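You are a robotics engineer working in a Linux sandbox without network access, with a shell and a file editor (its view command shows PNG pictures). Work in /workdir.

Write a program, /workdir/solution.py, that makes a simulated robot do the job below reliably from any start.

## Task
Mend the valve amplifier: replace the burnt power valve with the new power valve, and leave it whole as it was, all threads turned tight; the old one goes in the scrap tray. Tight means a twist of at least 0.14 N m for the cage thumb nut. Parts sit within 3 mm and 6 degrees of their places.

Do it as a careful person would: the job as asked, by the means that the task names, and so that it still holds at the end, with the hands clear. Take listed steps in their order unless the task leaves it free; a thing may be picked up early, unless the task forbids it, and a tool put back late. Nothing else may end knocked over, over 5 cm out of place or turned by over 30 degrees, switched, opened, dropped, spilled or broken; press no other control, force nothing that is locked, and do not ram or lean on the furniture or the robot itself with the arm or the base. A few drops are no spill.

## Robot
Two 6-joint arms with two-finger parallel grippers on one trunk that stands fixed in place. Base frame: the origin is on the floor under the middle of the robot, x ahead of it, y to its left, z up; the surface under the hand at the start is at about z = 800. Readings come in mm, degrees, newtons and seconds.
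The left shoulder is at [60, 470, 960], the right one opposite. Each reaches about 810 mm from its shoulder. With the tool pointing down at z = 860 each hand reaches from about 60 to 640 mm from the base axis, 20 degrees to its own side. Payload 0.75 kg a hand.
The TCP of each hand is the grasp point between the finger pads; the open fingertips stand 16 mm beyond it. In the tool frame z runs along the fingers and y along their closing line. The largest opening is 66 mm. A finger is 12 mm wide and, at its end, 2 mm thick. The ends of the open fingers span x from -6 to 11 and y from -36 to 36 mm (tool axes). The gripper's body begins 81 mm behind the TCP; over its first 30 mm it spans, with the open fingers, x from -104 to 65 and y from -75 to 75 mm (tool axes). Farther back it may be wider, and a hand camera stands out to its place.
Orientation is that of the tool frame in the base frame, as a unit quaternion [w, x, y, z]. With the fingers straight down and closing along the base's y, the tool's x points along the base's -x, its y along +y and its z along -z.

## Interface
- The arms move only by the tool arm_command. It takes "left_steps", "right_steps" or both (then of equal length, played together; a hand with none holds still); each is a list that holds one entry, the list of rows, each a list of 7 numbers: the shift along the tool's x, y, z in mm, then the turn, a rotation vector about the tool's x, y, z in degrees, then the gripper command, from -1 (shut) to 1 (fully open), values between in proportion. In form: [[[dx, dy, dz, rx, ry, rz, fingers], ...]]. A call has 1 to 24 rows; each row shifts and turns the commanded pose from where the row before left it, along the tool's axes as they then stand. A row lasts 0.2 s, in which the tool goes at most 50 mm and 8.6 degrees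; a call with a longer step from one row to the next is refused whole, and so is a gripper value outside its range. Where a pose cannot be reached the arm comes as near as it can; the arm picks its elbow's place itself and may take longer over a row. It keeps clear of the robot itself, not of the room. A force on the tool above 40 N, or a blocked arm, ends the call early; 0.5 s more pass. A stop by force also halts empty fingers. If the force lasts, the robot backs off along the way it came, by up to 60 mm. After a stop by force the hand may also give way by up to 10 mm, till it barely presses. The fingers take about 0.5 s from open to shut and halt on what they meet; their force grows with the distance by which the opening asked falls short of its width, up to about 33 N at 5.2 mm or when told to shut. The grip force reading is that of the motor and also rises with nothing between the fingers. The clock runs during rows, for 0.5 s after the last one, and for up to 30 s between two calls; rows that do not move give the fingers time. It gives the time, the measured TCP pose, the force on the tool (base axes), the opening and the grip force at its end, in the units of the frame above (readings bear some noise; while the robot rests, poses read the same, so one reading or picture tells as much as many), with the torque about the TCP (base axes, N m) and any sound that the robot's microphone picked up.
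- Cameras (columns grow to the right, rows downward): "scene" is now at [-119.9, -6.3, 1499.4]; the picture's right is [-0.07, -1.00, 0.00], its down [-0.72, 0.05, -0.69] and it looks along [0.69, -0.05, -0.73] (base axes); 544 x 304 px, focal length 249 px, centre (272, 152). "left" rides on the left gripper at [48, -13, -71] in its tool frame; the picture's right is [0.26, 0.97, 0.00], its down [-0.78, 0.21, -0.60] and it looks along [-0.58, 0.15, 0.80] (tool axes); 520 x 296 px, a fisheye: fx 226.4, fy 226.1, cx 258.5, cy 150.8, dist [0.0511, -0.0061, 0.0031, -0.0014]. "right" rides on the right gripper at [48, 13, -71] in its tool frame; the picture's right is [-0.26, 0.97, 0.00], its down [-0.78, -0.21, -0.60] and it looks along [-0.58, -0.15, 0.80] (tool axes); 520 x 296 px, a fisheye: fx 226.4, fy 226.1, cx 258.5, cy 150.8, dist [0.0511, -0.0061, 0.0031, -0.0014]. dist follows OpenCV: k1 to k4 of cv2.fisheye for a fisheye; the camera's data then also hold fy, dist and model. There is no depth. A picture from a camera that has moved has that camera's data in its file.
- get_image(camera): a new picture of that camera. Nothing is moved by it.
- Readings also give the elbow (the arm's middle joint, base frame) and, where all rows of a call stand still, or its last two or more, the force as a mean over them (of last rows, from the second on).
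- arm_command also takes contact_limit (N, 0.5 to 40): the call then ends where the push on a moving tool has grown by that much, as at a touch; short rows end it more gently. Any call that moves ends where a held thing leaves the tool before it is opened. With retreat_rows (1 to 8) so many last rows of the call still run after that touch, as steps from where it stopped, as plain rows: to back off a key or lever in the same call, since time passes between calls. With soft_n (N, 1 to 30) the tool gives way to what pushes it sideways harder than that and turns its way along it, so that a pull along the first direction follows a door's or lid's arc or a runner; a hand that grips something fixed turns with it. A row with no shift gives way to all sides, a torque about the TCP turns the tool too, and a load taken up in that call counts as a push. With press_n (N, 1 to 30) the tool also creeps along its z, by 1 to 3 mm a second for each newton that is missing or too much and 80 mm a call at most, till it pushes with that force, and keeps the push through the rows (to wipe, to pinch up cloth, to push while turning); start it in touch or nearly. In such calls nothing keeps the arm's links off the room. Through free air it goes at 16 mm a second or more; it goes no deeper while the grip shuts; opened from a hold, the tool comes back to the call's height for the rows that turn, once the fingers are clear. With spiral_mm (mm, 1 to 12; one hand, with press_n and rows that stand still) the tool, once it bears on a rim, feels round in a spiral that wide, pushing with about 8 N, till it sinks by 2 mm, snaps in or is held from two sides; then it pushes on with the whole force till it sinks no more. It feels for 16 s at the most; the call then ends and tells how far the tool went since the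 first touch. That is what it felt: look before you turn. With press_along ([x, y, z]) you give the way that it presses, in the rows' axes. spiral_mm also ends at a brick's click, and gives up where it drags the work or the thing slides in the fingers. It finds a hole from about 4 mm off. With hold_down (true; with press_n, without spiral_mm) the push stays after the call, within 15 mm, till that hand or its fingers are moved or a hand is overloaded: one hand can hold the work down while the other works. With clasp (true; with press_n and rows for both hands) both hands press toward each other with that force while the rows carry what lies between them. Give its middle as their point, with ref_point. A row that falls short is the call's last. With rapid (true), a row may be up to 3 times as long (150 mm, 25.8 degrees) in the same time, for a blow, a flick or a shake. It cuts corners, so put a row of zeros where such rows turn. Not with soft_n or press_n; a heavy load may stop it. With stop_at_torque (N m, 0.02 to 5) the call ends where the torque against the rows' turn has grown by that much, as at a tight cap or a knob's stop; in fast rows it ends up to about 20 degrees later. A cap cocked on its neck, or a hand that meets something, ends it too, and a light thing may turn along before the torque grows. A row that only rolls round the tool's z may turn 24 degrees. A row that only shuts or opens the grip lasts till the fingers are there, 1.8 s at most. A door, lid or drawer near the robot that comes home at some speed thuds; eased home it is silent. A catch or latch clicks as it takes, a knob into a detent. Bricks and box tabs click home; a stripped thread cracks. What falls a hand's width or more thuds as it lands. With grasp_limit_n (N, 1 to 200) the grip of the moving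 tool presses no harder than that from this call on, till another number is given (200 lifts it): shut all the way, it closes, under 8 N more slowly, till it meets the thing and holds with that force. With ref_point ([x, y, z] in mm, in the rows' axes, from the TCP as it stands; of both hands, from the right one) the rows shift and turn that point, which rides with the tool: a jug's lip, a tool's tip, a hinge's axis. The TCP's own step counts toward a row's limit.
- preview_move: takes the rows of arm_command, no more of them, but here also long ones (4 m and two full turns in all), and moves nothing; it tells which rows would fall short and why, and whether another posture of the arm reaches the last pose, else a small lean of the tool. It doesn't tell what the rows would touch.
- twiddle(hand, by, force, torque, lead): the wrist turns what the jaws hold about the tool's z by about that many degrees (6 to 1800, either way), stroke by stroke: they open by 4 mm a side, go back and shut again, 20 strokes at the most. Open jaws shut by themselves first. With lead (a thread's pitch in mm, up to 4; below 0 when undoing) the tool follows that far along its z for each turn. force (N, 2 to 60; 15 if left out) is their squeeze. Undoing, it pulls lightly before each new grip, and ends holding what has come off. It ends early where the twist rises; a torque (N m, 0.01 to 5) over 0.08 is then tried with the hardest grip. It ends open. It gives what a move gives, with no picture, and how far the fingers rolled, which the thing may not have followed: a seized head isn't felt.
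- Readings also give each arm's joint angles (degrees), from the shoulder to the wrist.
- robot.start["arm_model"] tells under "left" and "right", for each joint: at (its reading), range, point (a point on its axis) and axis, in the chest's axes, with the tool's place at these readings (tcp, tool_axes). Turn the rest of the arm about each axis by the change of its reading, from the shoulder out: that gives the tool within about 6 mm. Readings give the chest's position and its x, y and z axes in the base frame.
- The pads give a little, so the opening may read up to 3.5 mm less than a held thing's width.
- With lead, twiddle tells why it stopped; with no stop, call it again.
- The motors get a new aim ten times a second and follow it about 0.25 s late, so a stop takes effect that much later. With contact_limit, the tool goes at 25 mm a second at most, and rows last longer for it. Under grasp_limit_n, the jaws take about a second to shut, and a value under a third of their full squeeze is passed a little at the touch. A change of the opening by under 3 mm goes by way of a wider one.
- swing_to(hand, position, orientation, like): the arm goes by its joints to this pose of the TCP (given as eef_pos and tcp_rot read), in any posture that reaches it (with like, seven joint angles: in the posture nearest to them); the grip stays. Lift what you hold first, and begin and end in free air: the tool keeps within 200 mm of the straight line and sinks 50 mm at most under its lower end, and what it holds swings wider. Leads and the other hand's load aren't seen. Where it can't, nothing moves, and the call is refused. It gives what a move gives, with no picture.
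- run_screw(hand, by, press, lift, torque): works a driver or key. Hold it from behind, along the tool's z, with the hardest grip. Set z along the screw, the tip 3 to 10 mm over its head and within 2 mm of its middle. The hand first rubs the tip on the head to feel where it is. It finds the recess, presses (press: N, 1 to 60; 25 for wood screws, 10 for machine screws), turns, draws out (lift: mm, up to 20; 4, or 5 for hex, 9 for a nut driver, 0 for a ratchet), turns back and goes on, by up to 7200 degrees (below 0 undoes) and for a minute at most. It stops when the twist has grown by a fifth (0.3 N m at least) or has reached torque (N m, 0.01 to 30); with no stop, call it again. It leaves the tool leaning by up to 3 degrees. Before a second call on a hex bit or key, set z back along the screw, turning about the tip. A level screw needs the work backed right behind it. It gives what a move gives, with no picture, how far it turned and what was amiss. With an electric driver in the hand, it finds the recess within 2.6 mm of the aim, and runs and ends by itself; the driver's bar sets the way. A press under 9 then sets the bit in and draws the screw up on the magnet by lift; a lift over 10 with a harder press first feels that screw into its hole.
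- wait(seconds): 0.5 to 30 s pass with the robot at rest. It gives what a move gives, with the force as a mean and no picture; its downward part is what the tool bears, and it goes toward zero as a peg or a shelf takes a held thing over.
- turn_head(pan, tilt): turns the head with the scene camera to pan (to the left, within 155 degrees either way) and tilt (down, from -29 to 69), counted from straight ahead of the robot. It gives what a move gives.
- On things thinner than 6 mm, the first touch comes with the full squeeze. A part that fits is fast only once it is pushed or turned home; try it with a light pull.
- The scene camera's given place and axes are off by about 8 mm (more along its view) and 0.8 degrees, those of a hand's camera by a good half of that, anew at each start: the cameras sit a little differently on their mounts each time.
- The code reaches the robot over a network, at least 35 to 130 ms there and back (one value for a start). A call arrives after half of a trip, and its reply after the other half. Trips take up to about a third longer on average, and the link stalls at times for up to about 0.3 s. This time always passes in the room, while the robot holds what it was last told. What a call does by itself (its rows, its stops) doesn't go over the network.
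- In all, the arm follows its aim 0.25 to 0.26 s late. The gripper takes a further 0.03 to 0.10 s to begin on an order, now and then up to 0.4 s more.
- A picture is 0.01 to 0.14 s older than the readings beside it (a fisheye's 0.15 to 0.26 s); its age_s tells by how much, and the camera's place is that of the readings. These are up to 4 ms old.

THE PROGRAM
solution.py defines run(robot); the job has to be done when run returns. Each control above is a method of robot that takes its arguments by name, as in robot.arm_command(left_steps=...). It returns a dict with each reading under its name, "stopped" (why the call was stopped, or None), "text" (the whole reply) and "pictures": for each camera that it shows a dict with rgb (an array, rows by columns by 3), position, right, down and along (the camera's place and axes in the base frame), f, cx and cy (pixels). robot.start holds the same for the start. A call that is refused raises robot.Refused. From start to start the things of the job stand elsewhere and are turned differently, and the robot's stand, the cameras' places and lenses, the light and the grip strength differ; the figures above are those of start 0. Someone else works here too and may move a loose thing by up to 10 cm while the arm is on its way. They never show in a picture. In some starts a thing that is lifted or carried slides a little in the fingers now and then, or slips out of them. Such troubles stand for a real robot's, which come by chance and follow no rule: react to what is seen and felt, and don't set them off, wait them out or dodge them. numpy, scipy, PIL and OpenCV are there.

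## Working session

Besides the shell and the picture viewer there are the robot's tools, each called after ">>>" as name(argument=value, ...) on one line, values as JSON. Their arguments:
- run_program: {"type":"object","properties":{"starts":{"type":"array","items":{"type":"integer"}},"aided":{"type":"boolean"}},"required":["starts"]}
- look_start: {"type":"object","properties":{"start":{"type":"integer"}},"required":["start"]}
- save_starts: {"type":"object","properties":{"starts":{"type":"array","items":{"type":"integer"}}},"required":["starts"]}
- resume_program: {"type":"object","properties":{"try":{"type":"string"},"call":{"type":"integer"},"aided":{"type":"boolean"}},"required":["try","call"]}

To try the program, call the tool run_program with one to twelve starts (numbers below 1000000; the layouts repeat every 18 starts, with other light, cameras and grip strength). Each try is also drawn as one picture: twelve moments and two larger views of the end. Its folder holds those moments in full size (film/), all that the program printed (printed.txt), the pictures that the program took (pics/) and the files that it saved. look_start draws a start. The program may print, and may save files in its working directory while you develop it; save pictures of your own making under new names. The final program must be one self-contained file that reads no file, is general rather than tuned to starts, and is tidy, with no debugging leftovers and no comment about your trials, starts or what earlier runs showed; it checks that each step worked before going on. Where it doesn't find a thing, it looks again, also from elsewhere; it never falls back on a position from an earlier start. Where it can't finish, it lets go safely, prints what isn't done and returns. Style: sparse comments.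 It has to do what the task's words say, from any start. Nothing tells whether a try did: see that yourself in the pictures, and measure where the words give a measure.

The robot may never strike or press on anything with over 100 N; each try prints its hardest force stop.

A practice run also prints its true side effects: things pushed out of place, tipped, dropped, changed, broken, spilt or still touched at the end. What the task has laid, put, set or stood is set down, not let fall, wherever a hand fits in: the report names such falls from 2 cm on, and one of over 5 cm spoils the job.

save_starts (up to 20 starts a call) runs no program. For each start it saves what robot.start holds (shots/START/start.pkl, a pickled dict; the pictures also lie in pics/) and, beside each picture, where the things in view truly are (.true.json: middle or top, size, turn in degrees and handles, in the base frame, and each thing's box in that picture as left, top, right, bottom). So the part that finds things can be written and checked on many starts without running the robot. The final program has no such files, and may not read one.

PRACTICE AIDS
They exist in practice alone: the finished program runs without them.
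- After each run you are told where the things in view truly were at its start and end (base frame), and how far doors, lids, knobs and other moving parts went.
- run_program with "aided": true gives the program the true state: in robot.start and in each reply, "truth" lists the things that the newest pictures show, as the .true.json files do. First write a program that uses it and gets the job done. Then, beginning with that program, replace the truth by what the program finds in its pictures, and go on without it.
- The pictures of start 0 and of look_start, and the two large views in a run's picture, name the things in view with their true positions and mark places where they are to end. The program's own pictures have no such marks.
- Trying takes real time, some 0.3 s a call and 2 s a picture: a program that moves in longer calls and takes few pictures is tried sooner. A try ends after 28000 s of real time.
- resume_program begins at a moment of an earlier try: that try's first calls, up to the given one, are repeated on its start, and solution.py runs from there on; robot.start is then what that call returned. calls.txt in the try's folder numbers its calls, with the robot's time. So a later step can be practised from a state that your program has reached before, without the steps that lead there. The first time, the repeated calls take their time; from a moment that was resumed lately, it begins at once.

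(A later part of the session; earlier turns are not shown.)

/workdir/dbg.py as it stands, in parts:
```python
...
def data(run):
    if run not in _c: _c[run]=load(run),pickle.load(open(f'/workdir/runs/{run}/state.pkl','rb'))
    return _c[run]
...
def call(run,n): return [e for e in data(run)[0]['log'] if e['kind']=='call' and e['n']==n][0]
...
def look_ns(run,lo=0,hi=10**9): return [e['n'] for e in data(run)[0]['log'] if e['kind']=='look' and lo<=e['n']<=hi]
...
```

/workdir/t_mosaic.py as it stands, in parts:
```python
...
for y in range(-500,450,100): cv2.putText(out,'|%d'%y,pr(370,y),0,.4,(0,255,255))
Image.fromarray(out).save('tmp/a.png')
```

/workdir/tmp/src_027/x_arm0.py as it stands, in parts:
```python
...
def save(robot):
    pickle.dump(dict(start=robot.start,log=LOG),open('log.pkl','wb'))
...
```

```bash
cd /workdir; ls runs/060_start2231 | head; ls runs/060_start2231/film; cat runs/060_start2231/printed.txt | head -30; cat src/g_hands.py
```

```text
calls.txt
film
film.png
log.pkl
notes.txt
pics
printed.txt
solution.py
state.pkl
00_0s.png
01_51s.png
02_95s.png
03_171s.png
04_278s.png
05_439s.png
06_610s.png
07_839s.png
08_1035s.png
09_1287s.png
10_1511s.png
11_1767s.png
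Trying again, as the new valve has moved.
Trying again, as the right hand was stopped: stopped in row 12 (right hand): the held thing left the tool; the commanded pose is now the measured one.
Trying again, as the new valve is not where it was.
Trying again, as the new valve is not where it was.
Giving up, as the new valve can't be found. Not done: fit the new valve; put the cage back; screw a thumb nut on tight; screw a thumb nut on tight; draw the hands clear.


class Hands(Bench):
    """Picks things up and puts them down. A goal is a pose on a base, with a cost."""

    def effort(self, arm, T, shape, obstacles, least, near=None, off=backed):
        """How awkward a pose of the tool is; infinite if it, or the way to it, is out of reach or blocked."""
        if T[2, 2] > 0.2:
            return np.inf
        postures = []
        for P in (T, off(T, 20), off(T, 40), raised(T, shape.rise)):
            postures.append(arm.joints(P, postures[0] if postures else None))
            if arm.kin.margin(postures[-1]) < least:
                return np.inf
        rooms = []
        for q in postures:
            rooms.append(obstacles.room(arm, q, shape.opening))
            if rooms[-1] < least:
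                return np.inf
        way = 0 if near is None else np.abs(postures[0] - near).max() / 500
        return 4 / min(map(arm.kin.margin, postures)) + 1 / min(rooms) + way

    def best_goal(self, thing, arm, grip, base, goals, obstacles, least, near):
        best = np.inf, None
        for T, cost in sorted(goals, key=lambda goal: goal[1]):
            if cost + 0.3 < best[0]:
                cost += self.effort(arm, base @ T @ grip, thing.shape, obstacles, least, near)
                if cost < best[0]:
                    best = cost, T
        return best

    def plan(self, thing, base, goals, grips):
        """The arm, the grip and the thing's turn that best suit both taking it and giving it to one of the goals."""
        shape, obstacles = thing.shape, self.obstacles(thing)
        for least in (1.0, 0.45):
            best, lowest = None, np.inf
            for (grip, cost), arm in itertools.product(sorted(grips, key=lambda g: g[1]), self.arms):
                cost += 0.2 * (not arm.out)
                if cost + 0.8 > lowest:
                    continue
                takes = [thing.T @ spin(turn) @ grip for turn in shape.turns]
                failures = [sum(apart(T, other)[1] < 25 for other in thing.tried) for T in takes]
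                costs = [cost + self.effort(arm, T, shape, obstacles, least) + count for T, count in zip(takes, failures)]
                take = takes[int(np.argmin(costs))]
                if min(costs) < lowest:
                    total = min(costs) + self.best_goal(thing, arm, grip, base.T, goals, obstacles, least, arm.joints(take))[0]
                    if total < lowest:
                        best, lowest = (arm, grip, take @ inv(grip), least), total
            if best:
                return best

    def check(self, thing, view, mm=3.0):
        """Follows a small move of a resting thing; after a larger one it is astray."""
        shape, others, centre = thing.shape, self.scenery(view, thing), apply(thing.T, thing.centre)
        scenes, loose = thing.scenes[-2:] + [(view, others)], self.over_home(thing, thing.T) is None
        T = refine(scenes, shape, thing.T, mm if loose else 0.4, 0.4).T
        found = fit(scenes[-1:], shape.solids, T, centre, spread(0.03, 0.01), (2.5,))
        round_about = len(shape.turns) > 2 and abs(T[2, 2]) > 0.7
        moves = lattice((18, 18, 0, 0, 0, 0 if round_about else 12), (1.5, 1.5, 1, 1, 1, 3))
        start = best_move(view, placed(shape.solids, thing.T), others, moves, centre)[0] @ thing.T
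        moved = refine(scenes[-1:], shape, start, 2, 0.4)
        if moved.share > found.share + 0.15:
            found, scenes = moved, scenes[-1:]
        least = 0.45 if loose and (found.share < 0.36 or found.count < 10) else 0.2
        if match(view, shape, found.T, others) < least or np.linalg.norm(apply(found.T, thing.centre) - centre) > 8:
            thing.astray = True
            raise Trouble(f"the {thing.name} is not where it was")
        thing.T, thing.scenes = found.T, scenes

    def check_held(self, thing):
        """Looks at how the thing sits between the fingers, and follows a clear slide of it."""
        arm = thing.arm
        view = self.look(arm)
        if abs(arm.opening - thing.shape.width) > 4:
            raise Trouble(f"the {thing.name} has slipped from the fingers")
        T, R, pads = thing.now, arm.tool[:3, :3], apply(arm.tool, (PAD, 0, 8))
        scenes, solids = [(view, self.scenery(view, thing))], thing.shape.solids
        found = fit(scenes, solids, T, pads, spread(0.2, (0.1, 0.3, 0.1), R), (3, 2.5))
        start = best_move(view, placed(solids, T), scenes[0][1], lattice((8, 0, 8, 0, 16, 0), (1, 1, 1, 1, 1, 1), R), pads)[0] @ T
        slid = fit(scenes, solids, T, pads, spread((3, 0.3, 3), (0.3, 5, 0.3), R), (5, 4, 3, 2.5), start)
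        if slid.share > max(0.4, found.share + 0.15):
            found = slid
        if found.share > 0.35:
            thing.held = inv(arm.tool) @ found.T
        return view

    def reach(self, thing, arm, grip, least):
        """Brings the open fingers round the thing, looking at it on the way."""
        for _ in range(4):
            planned = thing.T
            self.bring(arm, self.clear_of(arm, thing.T @ grip), thing.shape.opening)
            self.check(thing, self.look(arm))
            if self.effort(arm, thing.T @ grip, thing.shape, self.obstacles(thing), least - 0.15) == np.inf:
                raise Trouble(f"the {thing.name} has moved")
            if (np.array(apart(planned, thing.T)) < (5, 8)).all():
                break
        thing.tried.append(thing.T @ grip)
        arm.move(self.clear_of(arm, thing.T @ grip), within=1.5)
        arm.move(backed(thing.T @ grip, 6), 8, 1.2)
        self.check(thing, self.look(arm), 1.5)
        arm.move(thing.T @ grip, 8, 0.7)

    def close(self, thing, arm):
        arm.grip(0, grasp_limit_n=thing.shape.force)
        if abs(arm.opening - thing.shape.width) > 4:
            arm.grip(thing.shape.opening)
            raise Trouble(f"the fingers did not get a proper hold of the {thing.name}")
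        thing.held = inv(arm.tool) @ thing.T
        thing.held[1, 3] -= apply(thing.held, EZ * (inv(thing.held)[2, 3]))[1]
        thing.T, thing.arm, thing.scenes, thing.tried = None, arm, [], []

    def pick(self, thing, plan):
        arm, grip, thing.T, least = plan
        self.reach(thing, arm, grip, least)
        self.close(thing, arm)
        start = arm.tool
        for height in (12, 18, 24, 30):
            arm.lean_on(raised(start, height), 3)
            if arm.tool[2, 3] > start[2, 3] + 3:
                return
        arm.lean_on(start)
        self.release(thing, start @ thing.held)
        raise Trouble(f"the {thing.name} does not come free")

    def roll(self, valve, way):
        """Rolls a lying valve a little way under a fingertip, if there is room for that."""
        obstacles, options = self.obstacles(valve), []
        if obstacles.distance(apply(valve.T, valve.shell) + 12 * way + 3 * EZ).min() < -3:
            return False
        corners, top = np.vstack([s.points for s in fingers(VALVE.opening)]), apply(valve.T, EZ * 52) + EZ * VALVE.width / 2
        for arm, yaw, tilt, roll in itertools.product(self.arms, range(0, 360, 10), (0, 20, 35, 45, 55, 60), range(0, 360, 10)):
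            R = rot(EZ, yaw) @ rot(EY, tilt) @ rot(EZ, roll) @ DOWN
            T = pose(top - min(corners @ R.T, key=lambda corner: corner[2]), R)
            cost = sum(self.effort(arm, pose(mm * way) @ T, VALVE, obstacles, 0.7, off=raised) for mm in (-7, 20))
            options.append((cost, arm, pose(-7 * way) @ T))
        cost, arm, T = min(options, key=lambda option: option[0])
        if cost == np.inf:
            return False
        self.bring(arm, self.clear_of(arm, T, raised), VALVE.opening)
        arm.move(raised(T, 5), 8, 0.8)
        valve.T, valve.astray = pose(12 * way) @ valve.T, True
        for mm, height in ((0, -5), (12, -5), (24, -5), (24, 15)):
            arm.lean_on(pose(mm * way + height * EZ) @ T, 2)
        self.withdraw(arm, raised)
        self.find(valve)
        return True

    def release(self, thing, T):
        arm, thing.T, thing.arm = thing.arm, T, None
        arm.grip(thing.shape.opening)
        return arm

    def lower(self, thing, goal, height):
        """Lets the thing down till it bears; returns how high over the goal that was."""
        arm = thing.arm
        for h in np.arange(height - 4, -8, -2.0):
            arm.lean_on(raised(goal, h) @ inv(thing.held))
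            left = thing.now[2, 3] - goal[2, 3]
            if arm.force[2] > 5.5 and left > h + 0.5:
                break
        return left

    def height(self, thing, T):
        return apply(T, thing.shell)[:, 2].min() - self.level(T[:3, 3])

    def let_down(self, thing):
        """Sets a thing down on whatever is under it."""
        T = thing.now
        height = self.height(thing, T)
        return self.release(thing, raised(T, self.lower(thing, raised(T, -height), height) - height))

    def goes_in(self, thing, goal, entry):
        """Lowers a thing onto its studs or into its socket. A valve is home only once it has snapped."""
        arm = thing.arm
        arm.heard = ""
        left = self.lower(thing, goal, entry + 4)
        if thing.shape is not VALVE:
            return left < 2.3
        for depth in (5, 9, 13, 17):
            if left < 7 and "snap" not in arm.heard and arm.force[2] < 18:
                arm.lean_on(raised(goal, -depth) @ inv(thing.held))
        return "snap" in arm.heard

    def hop(self, arm, T):
        """Carries a nut the short way to just over T, in small steps. Where that way isn't free, only lifts it clear."""
        obstacles, load, top = self.obstacles(), self.load(arm), max(arm.tool[2, 3] + 6, T[2, 3] + 11)
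        A, B = (raised(P, top - P[2, 3]) for P in (arm.tool, T))
        mm, degrees = apart(A, B)
        way = [blend(A, B, t) for t in np.linspace(0, 1, int(mm / 7) + 2)]
        free = (arm.kin.margin(q) > 0 and obstacles.room(arm, q, arm.opening, load) > 0.6 for q in map(arm.joints, way))
        if mm > 80 or degrees > 30 or not all(free):
            self.withdraw(arm)
            return False
        for P in way:
            arm.move(P, 8, 1.5)
        return True

    def put(self, thing, base, goals, entry=0.0):
        """Sets the held thing down, or so many mm deep into its place. Gives the arm that let go, or None if it can't."""
        arm, obstacles = thing.arm, self.obstacles()
        if thing.shape is not NUT:
            self.withdraw(arm)
        self.check_held(thing)
        for lift in (0,) if entry else (0, 4, 8):
            goal = self.best_goal(thing, arm, inv(thing.held), pose(EZ * lift) @ base.T, goals, obstacles, 0.4, arm.q)[1]
            if goal is not None:
                break
        else:
            return None
        T = raised(base.T @ goal, lift) @ inv(thing.held)
        if thing.shape is not NUT or not self.hop(arm, T):
            self.bring(arm, self.clear_of(arm, T))
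        view = self.check_held(thing)
        if base not in (self.board, self.amp):
            self.check(base, view)
        across = unit(arm.tool[:3, 1] * (1, 1, 0))
        for x, y in OFFSETS if entry else OFFSETS[:1]:
            aim = lambda height: pose(x * np.cross(across, EZ) + y * across + height * EZ) @ base.T @ goal
            arm.move(aim(entry + lift + 6) @ inv(thing.held), 8, 1.0)
            self.check_held(thing)
            arm.move(aim(entry + lift + 4) @ inv(thing.held), 4, 0.5 if entry else 1.0)
            if self.goes_in(thing, aim(0), entry) if entry else self.lower(thing, aim(0), lift + 4) < lift + 9:
                return self.release(thing, base.T @ goal)
        return None
```

```bash
cd /workdir; cat src/h_job.py; cat dbg.py
```

```text
def turned(T, turns=VALVE.turns[::2], cost=0.0):
    return [(T @ spin(turn), cost) for turn in turns]


def coloured(view, points, colour):
    """For each point, how much it shows the colour."""
    return likeness(sample(view.tone, view.project(points)[:, None])[:, 0] - view.cast, *np.float32(COLOURS[colour]))


class Job(Hands):
    def __init__(self, robot):
        super().__init__(robot)
        self.cage = Thing("cage", CAGE, pose(EZ * DECK))
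        # A nut is taken so turned that the hand's camera and motor keep clear of the cage.
        self.nuts = [Thing("thumb nut", NUT, pose((0, y, FOOT), rot(EZ, -90 * np.sign(y)))) for y in STUDS]
        self.valves = [Thing("power valve", VALVE, pose((0, y, SEAT))) for y in SOCKETS]
        self.tray, self.new = Thing("scrap tray", TRAY), Thing("new valve", VALVE)
        self.things += [self.cage, self.tray, self.new] + self.nuts + self.valves
        self.old = None

    def steps(self):
        return ([("find the amplifier", self.locate), ("find the scrap tray", partial(self.find, self.tray)),
                 ("find the new valve", partial(self.find, self.new))] +
                [("take a thumb nut off", partial(self.unscrew, nut)) for nut in self.nuts] +
                [("lift the cage off", self.park_cage), ("tell which valve is burnt", self.tell_valves),
                 ("put the burnt valve in the tray", self.scrap), ("fit the new valve", self.fit_valve),
                 ("put the cage back", self.fit_cage)] +
                [("screw a thumb nut on tight", partial(self.screw, nut)) for nut in self.nuts])

    def locate(self):
        for arm in self.arms:
            for roll in (0, 40, -40, 80):
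                arm.swing(arm.home + roll * np.eye(6)[5])
                if arm.learn_fingers():
                    break
            else:
                raise Lost(f"the {arm.side} camera doesn't show the fingers")
        for pan, tilt in ((5, 50), (25, 55), (-20, 55), (0, 40), (0, 62)):
            self.robot.turn_head(pan=pan, tilt=tilt)
            T = find_board(View(self.robot.get_image(camera="scene")["pictures"]["scene"]))
            if T is not None:
                break
        else:
            raise Lost("the amplifier is not in sight")
        for arm in self.arms:
            arm.nominal_stand = inv(T)
        for arm in self.arms:
            self.calibrate(arm)

    def spots(self, thing):
        """A base and the goals on it where a thing can wait, with a good gap to the other loose things."""
        if thing.shape is NUT:
            spots = [(pose((x, 0, DECK - FOOT)) @ thing.home, cost) for x, cost in ((36, 0), (58, 0.5), (-30, 1))]
            if thing.now[2, 2] > 0.9:
                return self.amp, [goal for T, cost in spots for goal in turned(T, (0, 20, -20), cost)]
            # A tipped nut is set upright, or else on its side with its top facing away from the cage, for another grip.
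            rests = [(spin(yaw), 0) for yaw in range(0, 360, 30)]
            for yaw in range(-180, 180, 30):
                rests += turned(spin(yaw - 150 * np.sign(thing.home[1, 3])) @ NUT.rests[1], (0, 180), 3 + abs(yaw) / 10)
            return self.amp, [(T @ rest, cost + more) for T, cost in spots for rest, more in rests]
        if thing.shape is CAGE:
            places = [(5, y, BOARD) for y in (180, 205)] + [(0, y, BENCH) for y in (-340, -390, -440)]
            spots, turns = [(pose(p, rot(EZ, yaw)), 0) for p in places for yaw in (90, -90)], [0]
        else:
            places = [(x, y, BOARD) for x in (-45, 50) for y in (-215, 200)]
            places += [(x, y, BENCH) for x in (-45, 50) for y in (-335, -420)]
            spots = [(pose(p, rot(EZ, 180 + yaw)) @ VALVE.rests[1], abs(yaw) / 60) for p in places for yaw in range(-90, 91, 30)]
            turns = VALVE.turns[::2]
        loose = Obstacles([HOLDER] + self.hulls(thing, self.board))
        gaps = [loose.distance(apply(T, thing.shell)).min() for T, _ in spots]
        return self.board, [goal for (T, cost), gap in zip(spots, gaps) if gap > 15 for goal in turned(T, turns, cost + 30 / gap)]

    def set_aside(self, thing):
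        """Puts a held thing in a free spot; if need be just as it is held."""
        base, goals = self.spots(thing)
        held = pose(R=(inv(base.T) @ thing.now)[:3, :3])
        as_held = [(pose(T[:3, 3]) @ held, cost) for T, cost in goals]
        as_held = [(raised(T, -self.height(thing, base.T @ T)), cost) for T, cost in as_held]
        self.leave(thing, self.put(thing, base, goals) or self.put(thing, base, as_held) or self.let_down(thing))

    def leave(self, thing, arm):
        self.withdraw(arm)
        self.check(thing, self.look(arm))

    def fetch(self, thing):
        """Sets aside a thing that lies awkwardly. A valve that no grip reaches is first rolled, best toward the robot."""
        ways = []
        if thing.shape is not NUT and abs(thing.T[2, 2]) < 0.7:
            across = unit(np.cross(thing.T[:3, 2], EZ))
            ways = sorted([across, -across] * 6, key=lambda way: way[0])
        while not (plan := self.plan(thing, *self.spots(thing), thing.shape.grips + thing.shape.spares)):
            while ways and not self.roll(thing, ways[0]):
                ways = [way for way in ways if way @ ways[0] < 0]
            if not ways:
                thing.astray = True
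                raise Trouble(f"the {thing.name} is out of reach")
            ways.pop(0)
        self.pick(thing, plan)

    def move(self, thing, base, goals, entry=0.0):
        """Takes a thing to one of the goals. Where one grip won't do, sets it aside for another."""
        if base.astray:
            self.find(base)
        if thing.astray:
            self.find(thing)
        if thing.arm is None and (plan := self.plan(thing, base, goals, thing.shape.grips)):
            self.pick(thing, plan)
        if thing.arm is None:
            self.fetch(thing)
        elif arm := self.put(thing, base, goals, entry):
            return arm
        self.set_aside(thing)
        if entry:
            self.peek(apply(self.amp.T, EZ * DECK), 240)
        raise Trouble(f"the {thing.name} needs another grip")

    def rise(self, nut):
        """How high a nut stands over the cage's foot; None if it is not on its stud."""
        if nut.astray:
            self.find(nut)
        return None if nut.arm else self.over_home(nut, nut.T)

    def centre_on(self, nut, arm, expected):
        """Measures a nut's rise, and sets the fingers round it."""
        view = self.look(arm)
        T = raised(self.amp.T @ nut.home, expected)
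        found = fit([(view, self.scenery(view, nut))], NUT.solids, T, T[:3, 3], spread((0.5, 0.5, 3), 0.03), (6, 4, 3, 2.5))
        if found.share < 0.35:
            nut.astray = True
            raise Trouble("the thumb nut is not on its stud")
        nut.T = found.T
        arm.move(nut.T @ NUT.grips[0][0], 5, 0.7)
        return nut.T[2, 3] - FOOT

    def strokes(self, arm, way, count, pinch=17.0):
        """Turns a nut by strokes as long as the cage allows. A slight pinch slips once the nut bears."""
        loose, tight = 27 / 33 - 1, pinch / 33 - 1
        turns = [-15.5] + [-15.5, -15.2, 0, 15.2, 15.5, 15.3, 0, -15.3] * count + [0] * 4
        turns[-6:-4] = 7.7, 0.1
        jaws = [loose] + ([loose] + [tight] * 4 + [loose] * 3) * count + [loose] * 4
        arm.send([arm.command @ spin(way * turn) for turn in turns], jaws, grasp_limit_n=200)

    def comes_off(self, nut, arm):
        arm.grip(0)
        start = arm.tool
        for height in (3, 6, 9):
            arm.lean_on(raised(start, height))
            if arm.force[2] < -6:
                arm.lean_on(start)
                arm.grip(27)
                return False
            if arm.tool[2, 3] > start[2, 3] + 3:
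                break
        nut.T = arm.tool @ inv(start) @ nut.T
        self.close(nut, arm)
        return True

    def reach_stud(self, nut):
        grip, obstacles = NUT.grips[0][0], self.obstacles(nut)
        nut.T = raised(self.amp.T @ nut.home, self.rise(nut))
        costs = [self.effort(arm, nut.T @ grip, NUT, obstacles, 0.4) + 0.2 * (not arm.out) for arm in self.arms]
        if min(costs) == np.inf:
            raise Lost("a thumb nut is out of reach")
        arm = self.arms[int(np.argmin(costs))]
        self.reach(nut, arm, grip, 0.4)
        return arm

    def unscrew(self, nut):
        if self.rise(nut) is not None:
            arm = self.reach_stud(nut)
            before, rise = -np.inf, self.centre_on(nut, arm, self.rise(nut))
            for _ in range(12):
                if (rise > 4.7 or 3.5 < rise < before + 0.2) and self.comes_off(nut, arm):
                    break
                count = int(np.clip((5.3 - rise) / RISE, 4, 15))
                self.strokes(arm, -1, count)
                before, rise = rise, self.centre_on(nut, arm, min(rise + RISE * count, 5.3))
            else:
                raise Trouble("the thumb nut does not come off")
        self.leave(nut, self.move(nut, *self.spots(nut)))

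    def screw(self, nut):
        loose = self.rise(nut) is None
        arm = self.move(nut, self.amp, [(raised(nut.home, 4.4), 0)], 2) if loose else self.reach_stud(nut)
        rise = self.centre_on(nut, arm, nut.T[2, 3] - FOOT)
        if loose and rise < -1:
            nut.T = self.amp.T @ nut.home @ NUT.rests[2]
            raise Trouble("the thumb nut is upside down")
        for _ in range(12):
            if rise < 1.8 and (torque := self.tighten(arm)):
                self.centre_on(nut, arm, 0)
                print(f"A thumb nut is tight, at {torque:.2f} N m.")
                return self.withdraw(arm)
            count = int(np.clip((rise - 0.5) / RISE, 5, 15))
            self.strokes(arm, 1, count, 17 if rise > 2 else 18.5)
            rise = self.centre_on(nut, arm, max(rise - RISE * count, 0))
        raise Trouble("the thumb nut does not get tight")

    def tighten(self, arm):
        """Strokes with the full grip. Gives the twist, less what stays when let go, if it is well over what is asked."""
        middle, torque = arm.command, 0.0
        for needed in (0.25, 0.25, 0.22, 0.2):
            arm.send([middle @ spin(-12)] * 2)
            arm.grip(0)
            for turn in range(-8, 13, 4):
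                arm.send([middle @ spin(turn)] * 2)
                torque = arm.torque[2]
                if torque > 0.28:
                    break
            arm.grip(27)
            torque -= max(arm.torque[2], 0)
            if not 0.08 < torque < needed:
                break
        arm.send([middle] * 2)
        return torque if torque >= needed else None

    def park_cage(self):
        self.leave(self.cage, self.move(self.cage, *self.spots(self.cage)))

    def tell_valves(self):
        """A burnt valve has a white top."""
        seen = []
        for _ in range(4):
            view = self.peek(apply(self.amp.T, EZ * (SEAT + 60)), 200, seen)
            seen.append(view.T[:3, 2])
            white = [coloured(view, apply(valve.T, ring(5, 76)), "white").mean() for valve in self.valves]
            if abs(white[0] - white[1]) > 0.4:
                self.old = self.valves[int(np.argmax(white))]
                self.old.name, self.old.shape = "burnt valve", BURNT
                return
        raise Lost("neither valve looks burnt")

    def tray_is_filled(self):
        view = self.peek(apply(self.tray.T, self.tray.centre), 220, but=self.tray)
        self.check(self.tray, view)
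        points = apply(self.tray.T, list(itertools.product(range(-48, 49, 4), range(-32, 33, 4), [14])))
        rays = view.rays(view.project(points))
        seen = view.shows(view.project(points)) & np.isinf([s.hit(view.T[:3, 3], rays) for s in view.hand]).all(0)
        return (seen & (coloured(view, points, "smoke") > 0.5)).sum() > 30

    def scrap(self):
        lying = [pose(EZ * 4, rot(EZ, yaw + end)) @ VALVE.rests[1] for yaw in (0, 20, -20) for end in (0, 180)]
        if self.tray.astray:
            self.find(self.tray)
        if self.old.arm or not self.tray_is_filled() or self.over_home(self.old, self.old.T) is not None:
            self.withdraw(self.move(self.old, self.tray, [goal for T in lying for goal in turned(T)]))
            if not self.tray_is_filled():
                self.old.astray = True
                raise Trouble("the burnt valve is not in the tray")

    def fit_valve(self):
        self.new.home = self.old.home
        self.leave(self.new, self.move(self.new, self.amp, turned(self.new.home), 11))

    def fit_cage(self):
        self.leave(self.cage, self.move(self.cage, self.amp, [(self.cage.home, 0)], 9.2))

    def recover(self):
        """Takes stock of the hands after a trouble, and draws them clear."""
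        for arm in self.arms:
            if arm.out:
                arm.settle()
                for thing in self.things:
                    if thing.arm is arm and abs(arm.opening - thing.shape.width) > 4:
                        thing.T, thing.arm, thing.astray = raised(thing.now, -self.height(thing, thing.now)), None, True
                self.withdraw(arm)

    def attempt(self, step):
        for count in range(1, ATTEMPTS + 1):
            try:
                if count > 1:
                    self.recover()
                return step()
            except (Trouble, self.robot.Refused) as trouble:
                if count == ATTEMPTS:
                    raise
                print(f"Trying again, as {trouble}.")

    def finish(self):
        self.recover()
        for thing in self.things:
            if thing.arm:
                self.set_aside(thing)
        for arm in self.arms:
            self.park(arm)


def run(robot):
    job = Job(robot)
    steps = job.steps() + [("draw the hands clear", job.finish)]
    while steps:
        try:
            job.attempt(steps[0][1])
            steps.pop(0)
        except Exception as reason:
            print(f"Giving up, as {reason}. Not done: {'; '.join(name for name, _ in steps)}.")
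            steps = steps[1:][-1:]
from dev import *
import sys
exec(src('a_base','b_cam','c_fit','d_things','e_arm','f_bench','g_hands','h_job'))
EX=np.eye(3)[0]; G=globals(); SH=dict(AMPLIFIER=AMPLIFIER, CAGE=CAGE, NUT=NUT, VALVE=VALVE, BURNT=BURNT, TRAY=TRAY)
_c={}
def data(run):
    if run not in _c: _c[run]=load(run),pickle.load(open(f'/workdir/runs/{run}/state.pkl','rb'))
    return _c[run]
def job_at(run,n):
    """state after call n (and the computing that followed it)"""
    D,S=data(run); s=pickle.loads(S[n])
    class R:
        start=D['start']; Refused=KeyError
    j=Job(R)
    for a in j.arms:
        vars(a).update(s[a.side])
    for t,d in zip(j.things,s['things']):
        shape=SH.get(d['shape'],t.shape); d.pop('centre',0); vars(t).update(d); t.shape=shape; t.arm=d['arm'] and j.arms[SIDES.index(d['arm'])]
    j.old=s['job']['old'] and j.things[s['job']['old']]; vars(j).update(s['job']['rest'])
    return j
def call(run,n): return [e for e in data(run)[0]['log'] if e['kind']=='call' and e['n']==n][0]
def view_at(run,n):
    D,S=data(run); e=[e for e in D['log'] if e['kind']=='look' and e['n']==n][0]; r=call(run,n)['r']
    v=View(r['pictures'][e['side']]); v.T=e['T']; v.tool=e['T']@inv(e['mount']); v.hand=placed(fingers(e['opening']),v.tool); v.sure=e['sure']; v.side=e['side']; v.truth=r.get('truth'); v.e=e
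    return v
def look_ns(run,lo=0,hi=10**9): return [e['n'] for e in data(run)[0]['log'] if e['kind']=='look' and lo<=e['n']<=hi]
def tr(r,name):
    t=r['truth'] if isinstance(r,dict) and 'truth' in r else r; t=t['things'] if isinstance(t,dict) else t
    return [x for x in t if x['name']==name and 'centre' in x]
def draw(run,n,who=None,s=2,box=None,amp=False):
    j=job_at(run,n); v=view_at(run,n)
    who=dict(amp=1,cage=2,tray=3,new=4,n0=5,n1=6,old=7,good=8)[who]; t=j.things[who]
    T=t.T if t.T is not None else v.tool@t.held
    return overlay(G,v,placed(t.shape.solids,T),j.scenery(v,j.things[who])+(placed(FITTINGS,T) if who==1 else []),s,box=box)
def ents(run,lo,hi):
    for e in data(run)[0]['log']:
        if e['kind']=='call' and lo<=e['n']<=hi: yield e
```

View /workdir/runs/060_start2231/film.png

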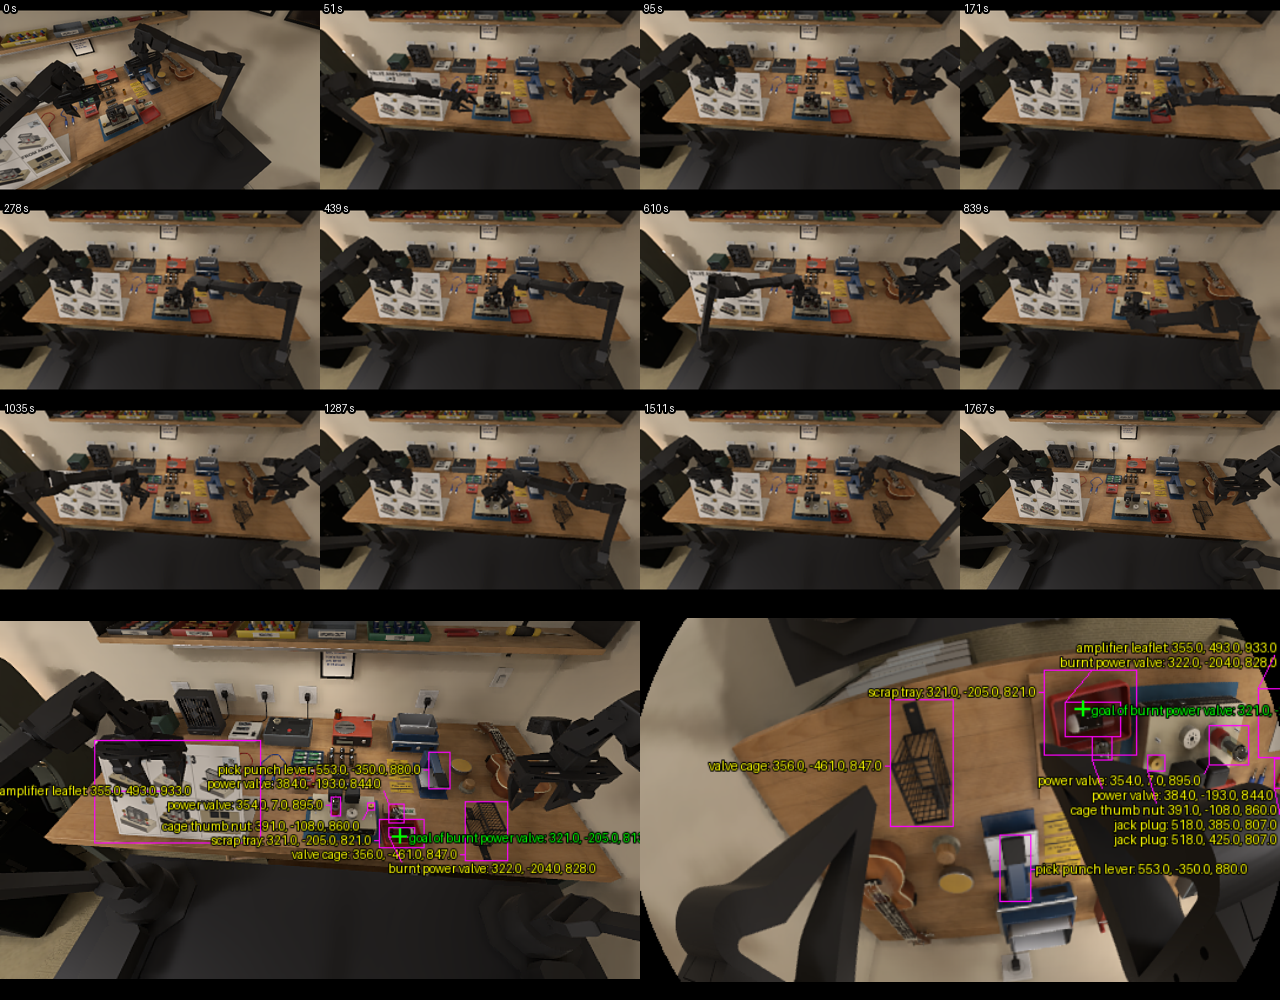

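```bash
cd /workdir; export OMP_NUM_THREADS=1; cat > t_2231.py <<'E'
from dbg import *
run='060_start2231'
ns=[388,394,399,406]+look_ns(run,410,420)[:2]+look_ns(run,494,503)+look_ns(run,600,609)
print(ns)
ims=[]
for n in ns[:12]:
    e=[e for e in data(run)[0]['log'] if e['kind']=='look' and e['n']==n][0]
    im=call(run,n)['r']['pictures'][e['side']]['rgb'].copy()
    cv2.putText(im,str(n),(5,20),0,0.7,(255,0,0),2); ims.append(im)
while len(ims)%3: ims.append(ims[0]*0)
Image.fromarray(np.vstack([np.hstack(ims[i:i+3]) for i in range(0,len(ims),3)])).save('tmp/a.png')
E
python3 t_2231.py
```

```text
[388, 394, 399, 406, 414, 417, 495, 498, 503, 601, 604, 609]
```

View /workdir/tmp/a.png

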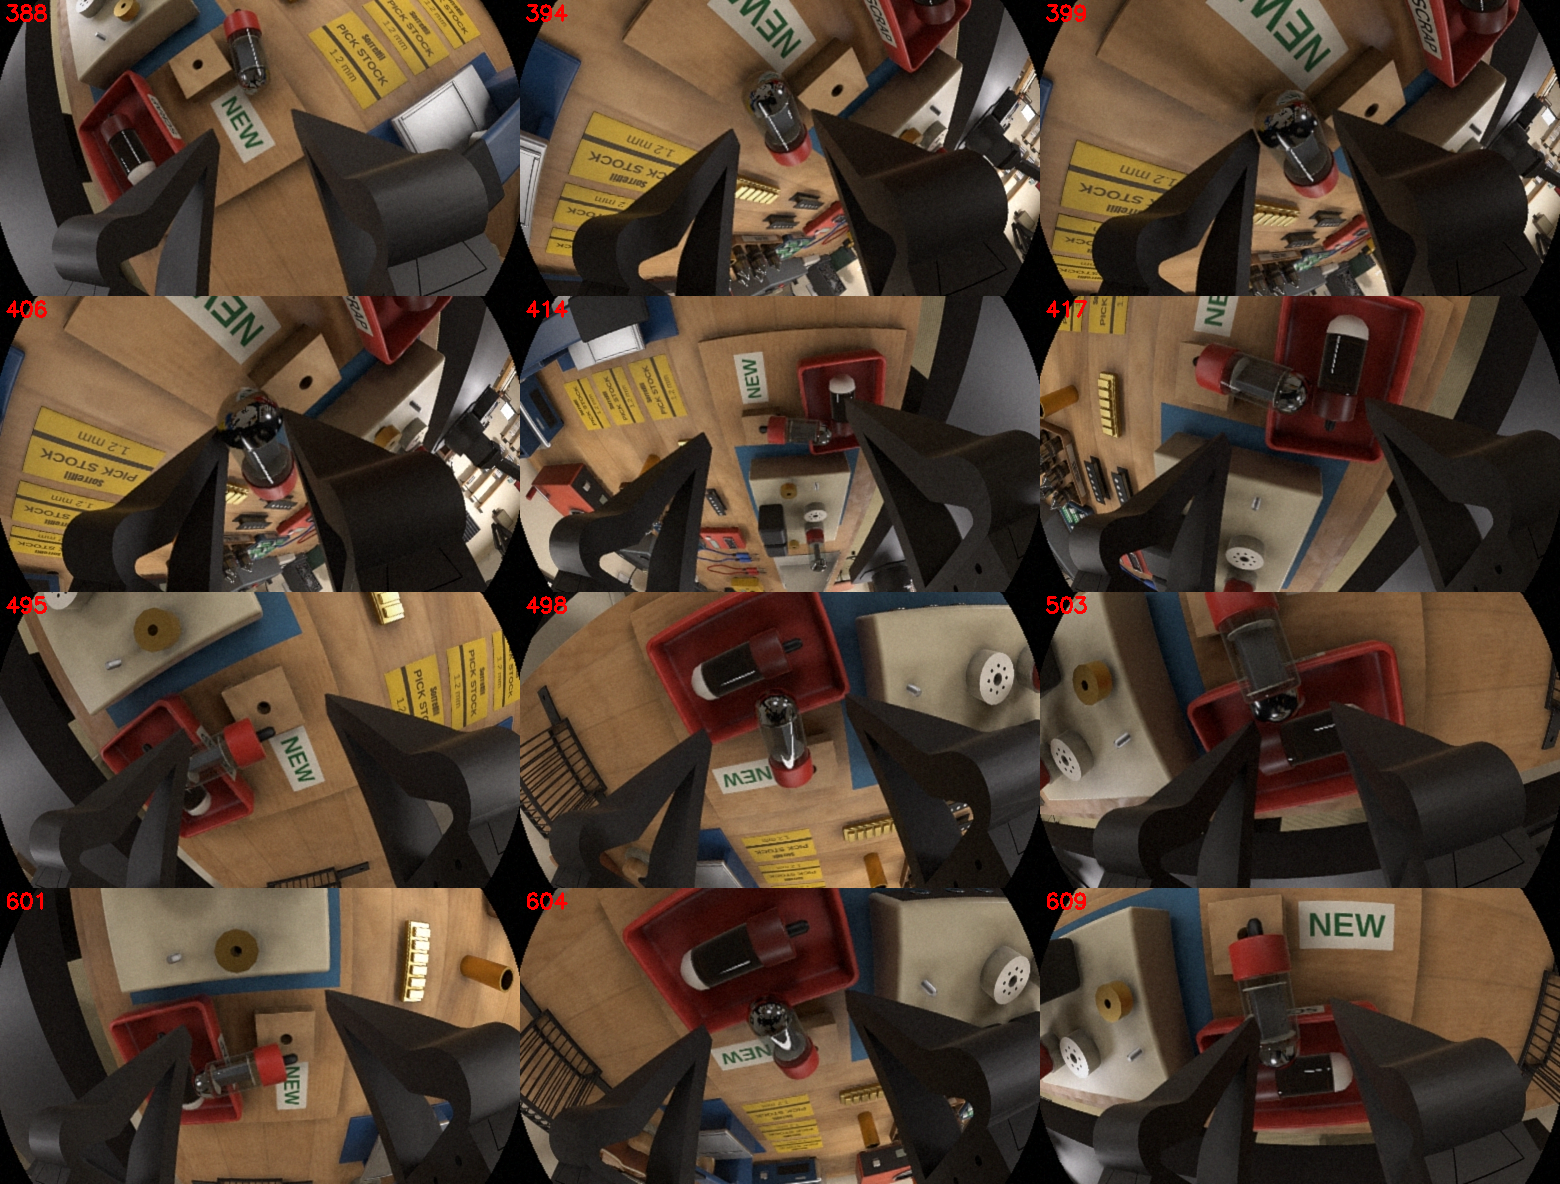

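```bash
cd /workdir; cat src/d_things.py
```

```text
# Sizes in mm. The bench's frame has its origin on the floor under the cage, and its y along the row of valves.
BENCH, BOARD, DECK, FOOT, SEAT = 800.0, 808.3, 852.7, 856.7, 855.5
STUDS, SOCKETS = (-88.0, 88.0), (-27.0, 27.0)
TIP, PAD = 16.4, 3.3
RISE = 0.06  # of a thumb nut in one stroke
ATTEMPTS = 14
SEARCH = [(x, y, BOARD) for x, y in ((-10, -220), (160, -180), (-90, -60), (-80, 90), (0, 200), (170, 0), (170, 160), (30, -380))]
OFFSETS = [(0, 0), (0, 0), (1.7, 0), (-1.7, 0), (0, 1.5), (0, -1.5), (3.4, 0), (-3.4, 0), (2, 2), (-2, -2), (2, -2), (-2, 2)]

GROUND = [box((-105, 115), (-270, 270), (BENCH, BOARD), "wood", weight=0),
          box((-130, 500), (-700, 700), (BENCH - 20, BENCH), weight=0)]
MAT = box((-70.3, 105.3), (-125.2, 125.2), (BOARD, BOARD + 0.5), "blue")
HOLDER = box((38, 82), (-182, -138), (BOARD, 825), "wood", weight=0)
# The leaning leaflet, the punch, and the odds and ends behind the board.
KEEP_OUT = [Solid([(x, y, z) for x, z in ((-102, BENCH), (110, BENCH), (110, 1068), (78, 1068)) for y in (288, 740)], None)]
KEEP_OUT += [box(x, y, (BENCH, top)) for x, y, top in (
    ((135, 325), (-378, -282), 806), ((150, 262), (-377, -283), 841), ((110, 320), (-350, -310), 892),
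    ((130, 380), (258, 460), 816), ((149, 241), (106, 194), 832), ((159, 231), (-27, 47), 815), ((163, 187), (-141, -69), 813),
    ((233, 257), (-117, -93), 851), ((250, 500), (-55, 250), 880), ((165, 350), (-507, -425), 842))]
# The robot's own platform and the arms' bases, in the base frame.
BODY = [box((-300, 184), (-620, 620), (700, 843))]
BODY += [drum(r, (800, z), None, 60, y, n=8) for r, z in ((115, 915), (75, 1000)) for y in (-470, 470)]
CHASSIS = [box((-45.9, 86), (-104.7, 104.7), (812.7, DECK), "cream", 2.7), box((-46.7, -45.7), (-99.9, 99.9), (814.7, 848), "dark"),
           box((46, 82.2), (3.9, 52.2), (DECK, 898.9), "dark", 6.8), box((46, 82.2), (-52.2, -3.9), (DECK, 898.9), "dark", 6.8)]
FITTINGS = [drum(17, (850, SEAT + 11.3), "cream", 0, y, n=12) for y in SOCKETS]
FITTINGS += [drum(2, (850, 862), None, 0, y, n=4) for y in STUDS]


def fingers(opening):
    solids = []
    for s in (-1, 1):
        def side(points):
            return (np.array(points, float) + (0, opening / 2, 0)) * (1, s, 1)
        blade = [(x, y, TIP) for x in (-1.6, 8.2) for y in (0, 1.6)] + [(x, y, -53.1) for x in (-26.4, 22.7) for y in (6.8, 29.7)]
        knuckle = np.vstack([ring(9.7, y, 17.6, -49.8, 32) for y in (6.8, 25.5)])[:, [0, 2, 1]]
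        slide = [(x, y, z) for x, z in ((25.3, -80), (25.3, -53), (-24, -44), (-24, -80)) for y in (5.8, 27.5)]
        solids += [Solid(side(blade), "dark"), Solid(side(knuckle), "dark", weight=0.5), Solid(side(slide), "dark", weight=0)]
    return solids


JAWS = shell(fingers(20)[::3] + fingers(20)[2::3], 8)
# The right hand's rail, body, motor, wrist and camera; the left hand is its mirror image.
PALM = shell([box((-19, 24), (-76, 76), (-96, -71)), box((-40, 14), (-20, 20), (-132, -84)),
              box((-104, -40), (-26, 26), (-135, -88)), drum(42, (-200, -131), n=8),
              Solid([(x, y, z) for x, z in ((24, -86), (50, -92), (66, -81), (55, -67), (24, -76)) for y in (0, 25)], None)], 12)

# solids: what shows, the most telling first. hulls: the room that it takes. rests: how it can lie on a flat surface.
# turns: the turns about its z that leave it the same. grips: poses of the tool on it, each with a cost.
# width, opening and force: of the fingers that take it. rise: how far it must go up to come free.
# spares: poorer grips, which will do to shift it but not to fit it.
Shape = namedtuple("Shape", "solids hulls rests turns grips width opening force rise spares", defaults=[[], 0, 0, 0, 0, []])


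def grip_at(z, lean, roll=0, depth=0, x=0):
    """The tool leaning over a thing's axis, with the camera lowered for a positive lean."""
    return spin(roll) @ pose((x, 0, z), rot(EY, -lean) @ DOWN) @ pose((-PAD, 0, -depth))


def frames():
    bars = []
    for z, s in itertools.product(((0, 6), (88.1, 93.9)), (-1, 1)):
        bars += [box(sorted((s * 26, s * 23)), (-52, 52), z, "dark"), box((-26, 26), sorted((s * 52, s * 49)), z, "dark")]
    return bars


AMPLIFIER = Shape(CHASSIS, CHASSIS + FITTINGS, [pose(EZ * -BOARD)], [0])
FEET = [box((-11, 11), y, (0, 3.9), "dark") for y in ((-100, -51), (51, 100))]
CAGE = Shape(frames() + FEET, [box((-25.8, 25.8), (-51.8, 51.8), (0, 93.9), "shade")] + FEET, [pose()], [0],
             [(grip_at(84, lean, roll), abs(lean + 8) / 30) for lean in (-30, -15, 0, 15, 30) for roll in (-90, 90)],
             51.1, 66, 200, 95,
             [(grip_at(84, lean, roll, x=-x * np.sign(lean)), abs(lean) / 30 + x / 20)
              for lean in (-60, -45, -30, -15, 15, 30, 45, 60) for roll in (-90, 90) for x in (0, 15, 30)])
NUT = Shape([drum(10.7, (4.1, 14.2), "brass"), drum(6, (0, 4.1), "brass", n=12)], [drum(11, (0, 14.2), "brass", n=12)],
            [pose(), pose(EZ * 10.5, rot(EY, 90)) @ pose(EZ * -9.1), pose(EZ * 14.2, DOWN)], range(0, 360, 15),
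            [(pose(EZ * 21.6, DOWN), 0)], 20.6, 33, 200, 25,
            [(grip_at(9.1, lean, depth=depth), depth / 8) for depth in (11, 16) for lean in range(-165, 181, 15)])
VALVE = Shape([drum(14.8, (11.6, 29.4), "red"), drum(3.4, (0.5, 11.6), "dark", n=12), drum(11.3, (34.5, 35), "grey", weight=0.5),
               drum(7, (35, 62), "steel", weight=0.2, n=12), dome(12.6, (62, 79.5), "grey", 0.2)],
              [drum(15, (11, 30), n=12), drum(13.4, (30, 79), n=8), drum(3.6, (0, 11), n=6)],
              [pose(), pose((0, 0, 14.3), rot(EY, 92)) @ pose((0, 0, -39.5))], np.arange(0, 360, 7.5),
              [(grip_at(z, lean, depth=depth), abs(lean - 45) / 60 + abs(z - 50) / 25 + (depth - 6) / 12)
               for z in (42, 50, 60) for depth in (6, 11) for lean in range(-140, 141, 10)], 25.9, 35, 20, 35,
              [(grip_at(z, lean, depth=depth), depth / 8)
               for z in (42, 50, 60) for depth in (15, 18) for lean in range(-140, 141, 5)])
BURNT = VALVE._replace(solids=[drum(14.8, (11.6, 29.4), "maroon"), VALVE.solids[1], drum(12.8, (29.4, 65.7), "smoke", weight=0.3),
                               dome(13.6, (65.7, 80.2), "grey", 0.5)])
TRAY = Shape([box((-60, 60), (-45, 45), (0, 25), "red", 3)],
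             [box((-60, 60), (-45, 45), (0, 4), "red")] + [box(x, (-45, 45), (0, 25), "red") for x in ((-60, -55), (55, 60))] +
             [box((-60, 60), y, (0, 25), "red") for y in ((-45, -40), (40, 45))], [pose()], [0, 180])
WHOLE = [MAT] + CHASSIS + placed(CAGE.hulls, pose(EZ * DECK)) + [s.at(pose((0, y, FOOT))) for y in STUDS for s in NUT.solids]


def find_board(view):
    """Where the board with the whole amplifier stands before the robot, or None."""
    moves, trials = lattice((50, 50, 0, 0, 0, 10), (10, 10, 1, 1, 1, 5)), []
    for x, y, yaw in itertools.product(range(300, 601, 100), range(-300, 301, 100), (-25, 0, 25)):
        T = pose((x, y, 0), rot(EZ, yaw))
        move, score = best_move(view, placed(WHOLE, T), [], moves, T[:3, 3], 2.0, 5.0)
        trials.append((score, move @ T))
    found = [fit([(view, [])], WHOLE, T, apply(T, EZ * DECK), spread((8, 8, 1), (0.3, 0.3, 5)), (4, 3, 2.5))
             for _, T in sorted(trials, key=lambda trial: -trial[0])[:5]]
    best = max(found, key=lambda f: f.count)
    return best.T if best.count > 30 and best.share > 0.45 else None


def patches(view, key, others):
    """The area and the middle of each patch of a solid's colour that no known solid accounts for."""
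    mask = (likeness(view.tone - view.cast, *np.float32(COLOURS[key.colour])) > 0.5).astype(np.uint8)
    pixels = np.argwhere(mask)[:, ::-1]
    rays = view.rays(pixels)
    for solid in others:
        if solid.colour == key.colour:
            mask[tuple(pixels[np.isfinite(solid.hit(view.T[:3, 3], rays))].T[::-1])] = 0
    _, _, stats, middles = cv2.connectedComponentsWithStats(mask)
    return zip(stats[1:, 4], middles[1:])


def sightings(view, shape, others, level):
    """Where the shape may rest in a view, starting from the patches of its main colour."""
    key, eye = shape.solids[0], view.T[:3, 3]
    centre, size = key.points.mean(0), np.ptp(key.points, axis=0).max() + 2 * key.radius
    for area, pixel in patches(view, key, others):
        for rest in shape.rests:
            rest, trials = pose(-apply(rest, centre) * (1, 1, 0)) @ rest, []
            height = apply(rest, centre)[2]
            point = next(p for z in (DECK, BOARD, BENCH) if level(p := view.on_plane(pixel, z + height)) >= z)
            grain = np.linalg.norm(point - eye) / view.f[0]
            if not 0.06 < area * (grain / size) ** 2 < 1.6 or area < 12 or grain > 4.5 or not -140 < point[0] < 330:
                continue
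            upright = len(shape.turns) > 2 and abs(rest[2, 2]) > 0.99
            step = max(2 * grain, size / 20)
            moves = lattice((0.3 * size, 0.3 * size, 0, 0, 0, 0 if upright else 7), (step, step, 1, 1, 1, 7))
            for yaw in [0] if upright else range(0, 180 if shape is TRAY else 360, 20):
                T = pose(point - EZ * height, rot(EZ, yaw)) @ rest
                move, score = best_move(view, placed(shape.solids, T), others, moves, point, 2.5, max(3, size / grain / 12))
                trials.append((score, move @ T))
            for score, T in sorted(trials, key=lambda trial: -trial[0])[:4]:
                if score > 0.15:
                    yield refine([(view, others)], shape, T).T


def cage_sightings(view, others, level):
    """Where the cage may stand near the middle of a view. Its thin bars are first merged into one dark block."""
    middle, block, trials = view.on_plane(view.c, DECK), copy.copy(view), []
    gap = int(16 * view.f[0] / np.linalg.norm(middle - view.T[:3, 3])) + 1
    block.tone = tones(cv2.morphologyEx(view.smooth, cv2.MORPH_OPEN, np.ones((gap, gap))))
    coarse = lattice((25, 25, 0, 0, 0, 0), (5,) * 6)
    for x, y, yaw in itertools.product(range(-100, 101, 50), range(-100, 101, 50), range(0, 180, 12)):
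        point = middle + (x, y, 0)
        T = pose((*point[:2], level(point)), rot(EZ, yaw))
        move, score = best_move(block, placed(CAGE.hulls, T), others, coarse, point, 4.0)
        trials.append((score, move @ T))
    for _, T in sorted(trials, key=lambda trial: -trial[0])[:5]:
        T, fine = raised(T, level(T[:3, 3]) - T[2, 3]), lattice((8, 50, 0, 0, 0, 8), (2,) * 6, T[:3, :3])
        yield refine([(view, others)], CAGE, best_move(view, placed(CAGE.solids, T), others, fine, T[:3, 3], 1.5)[0] @ T, 2).T


def match(view, shape, T, others):
    """How well a view shows a shape at T, from 0 to 1. The cage has no faces to show, only its frames and its outline."""
    if shape is not CAGE:
        return resemblance(view, placed(shape.solids, T), others)
    bars, outline = (fit([(view, others)], solids, T, T[:3, 3], spread(0.03, 0.01), (2.5,))
                     for solids in (CAGE.solids, [Solid(CAGE.hulls[0].points, "dark")] + FEET))
    return (bars.share + outline.share) / 2 * min(bars.count / 80, 1)


def refine(scenes, shape, T, mm=4.0, height=3.0):
    """Fits a resting thing. Only a lying one can be out of level."""
    if abs(T[2, 2]) < 0.7:
        prior = spread((mm, mm, height), (1.6 * height, 1.6 * height, 2 * mm))
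        axis = np.r_[0, 0, 0, T[:3, 2]]
        flat = np.eye(6) - 0.99 * np.outer(axis, axis)
        prior = flat @ prior @ flat
    else:
        prior = spread((mm, mm, 0.1), (0.03, 0.03, 0.03 if len(shape.turns) > 2 else 1.5 * mm))
    return fit(scenes, shape.solids, T, apply(T, shape.solids[0].points.mean(0)), prior, (6, 4, 3, 2.5))
```

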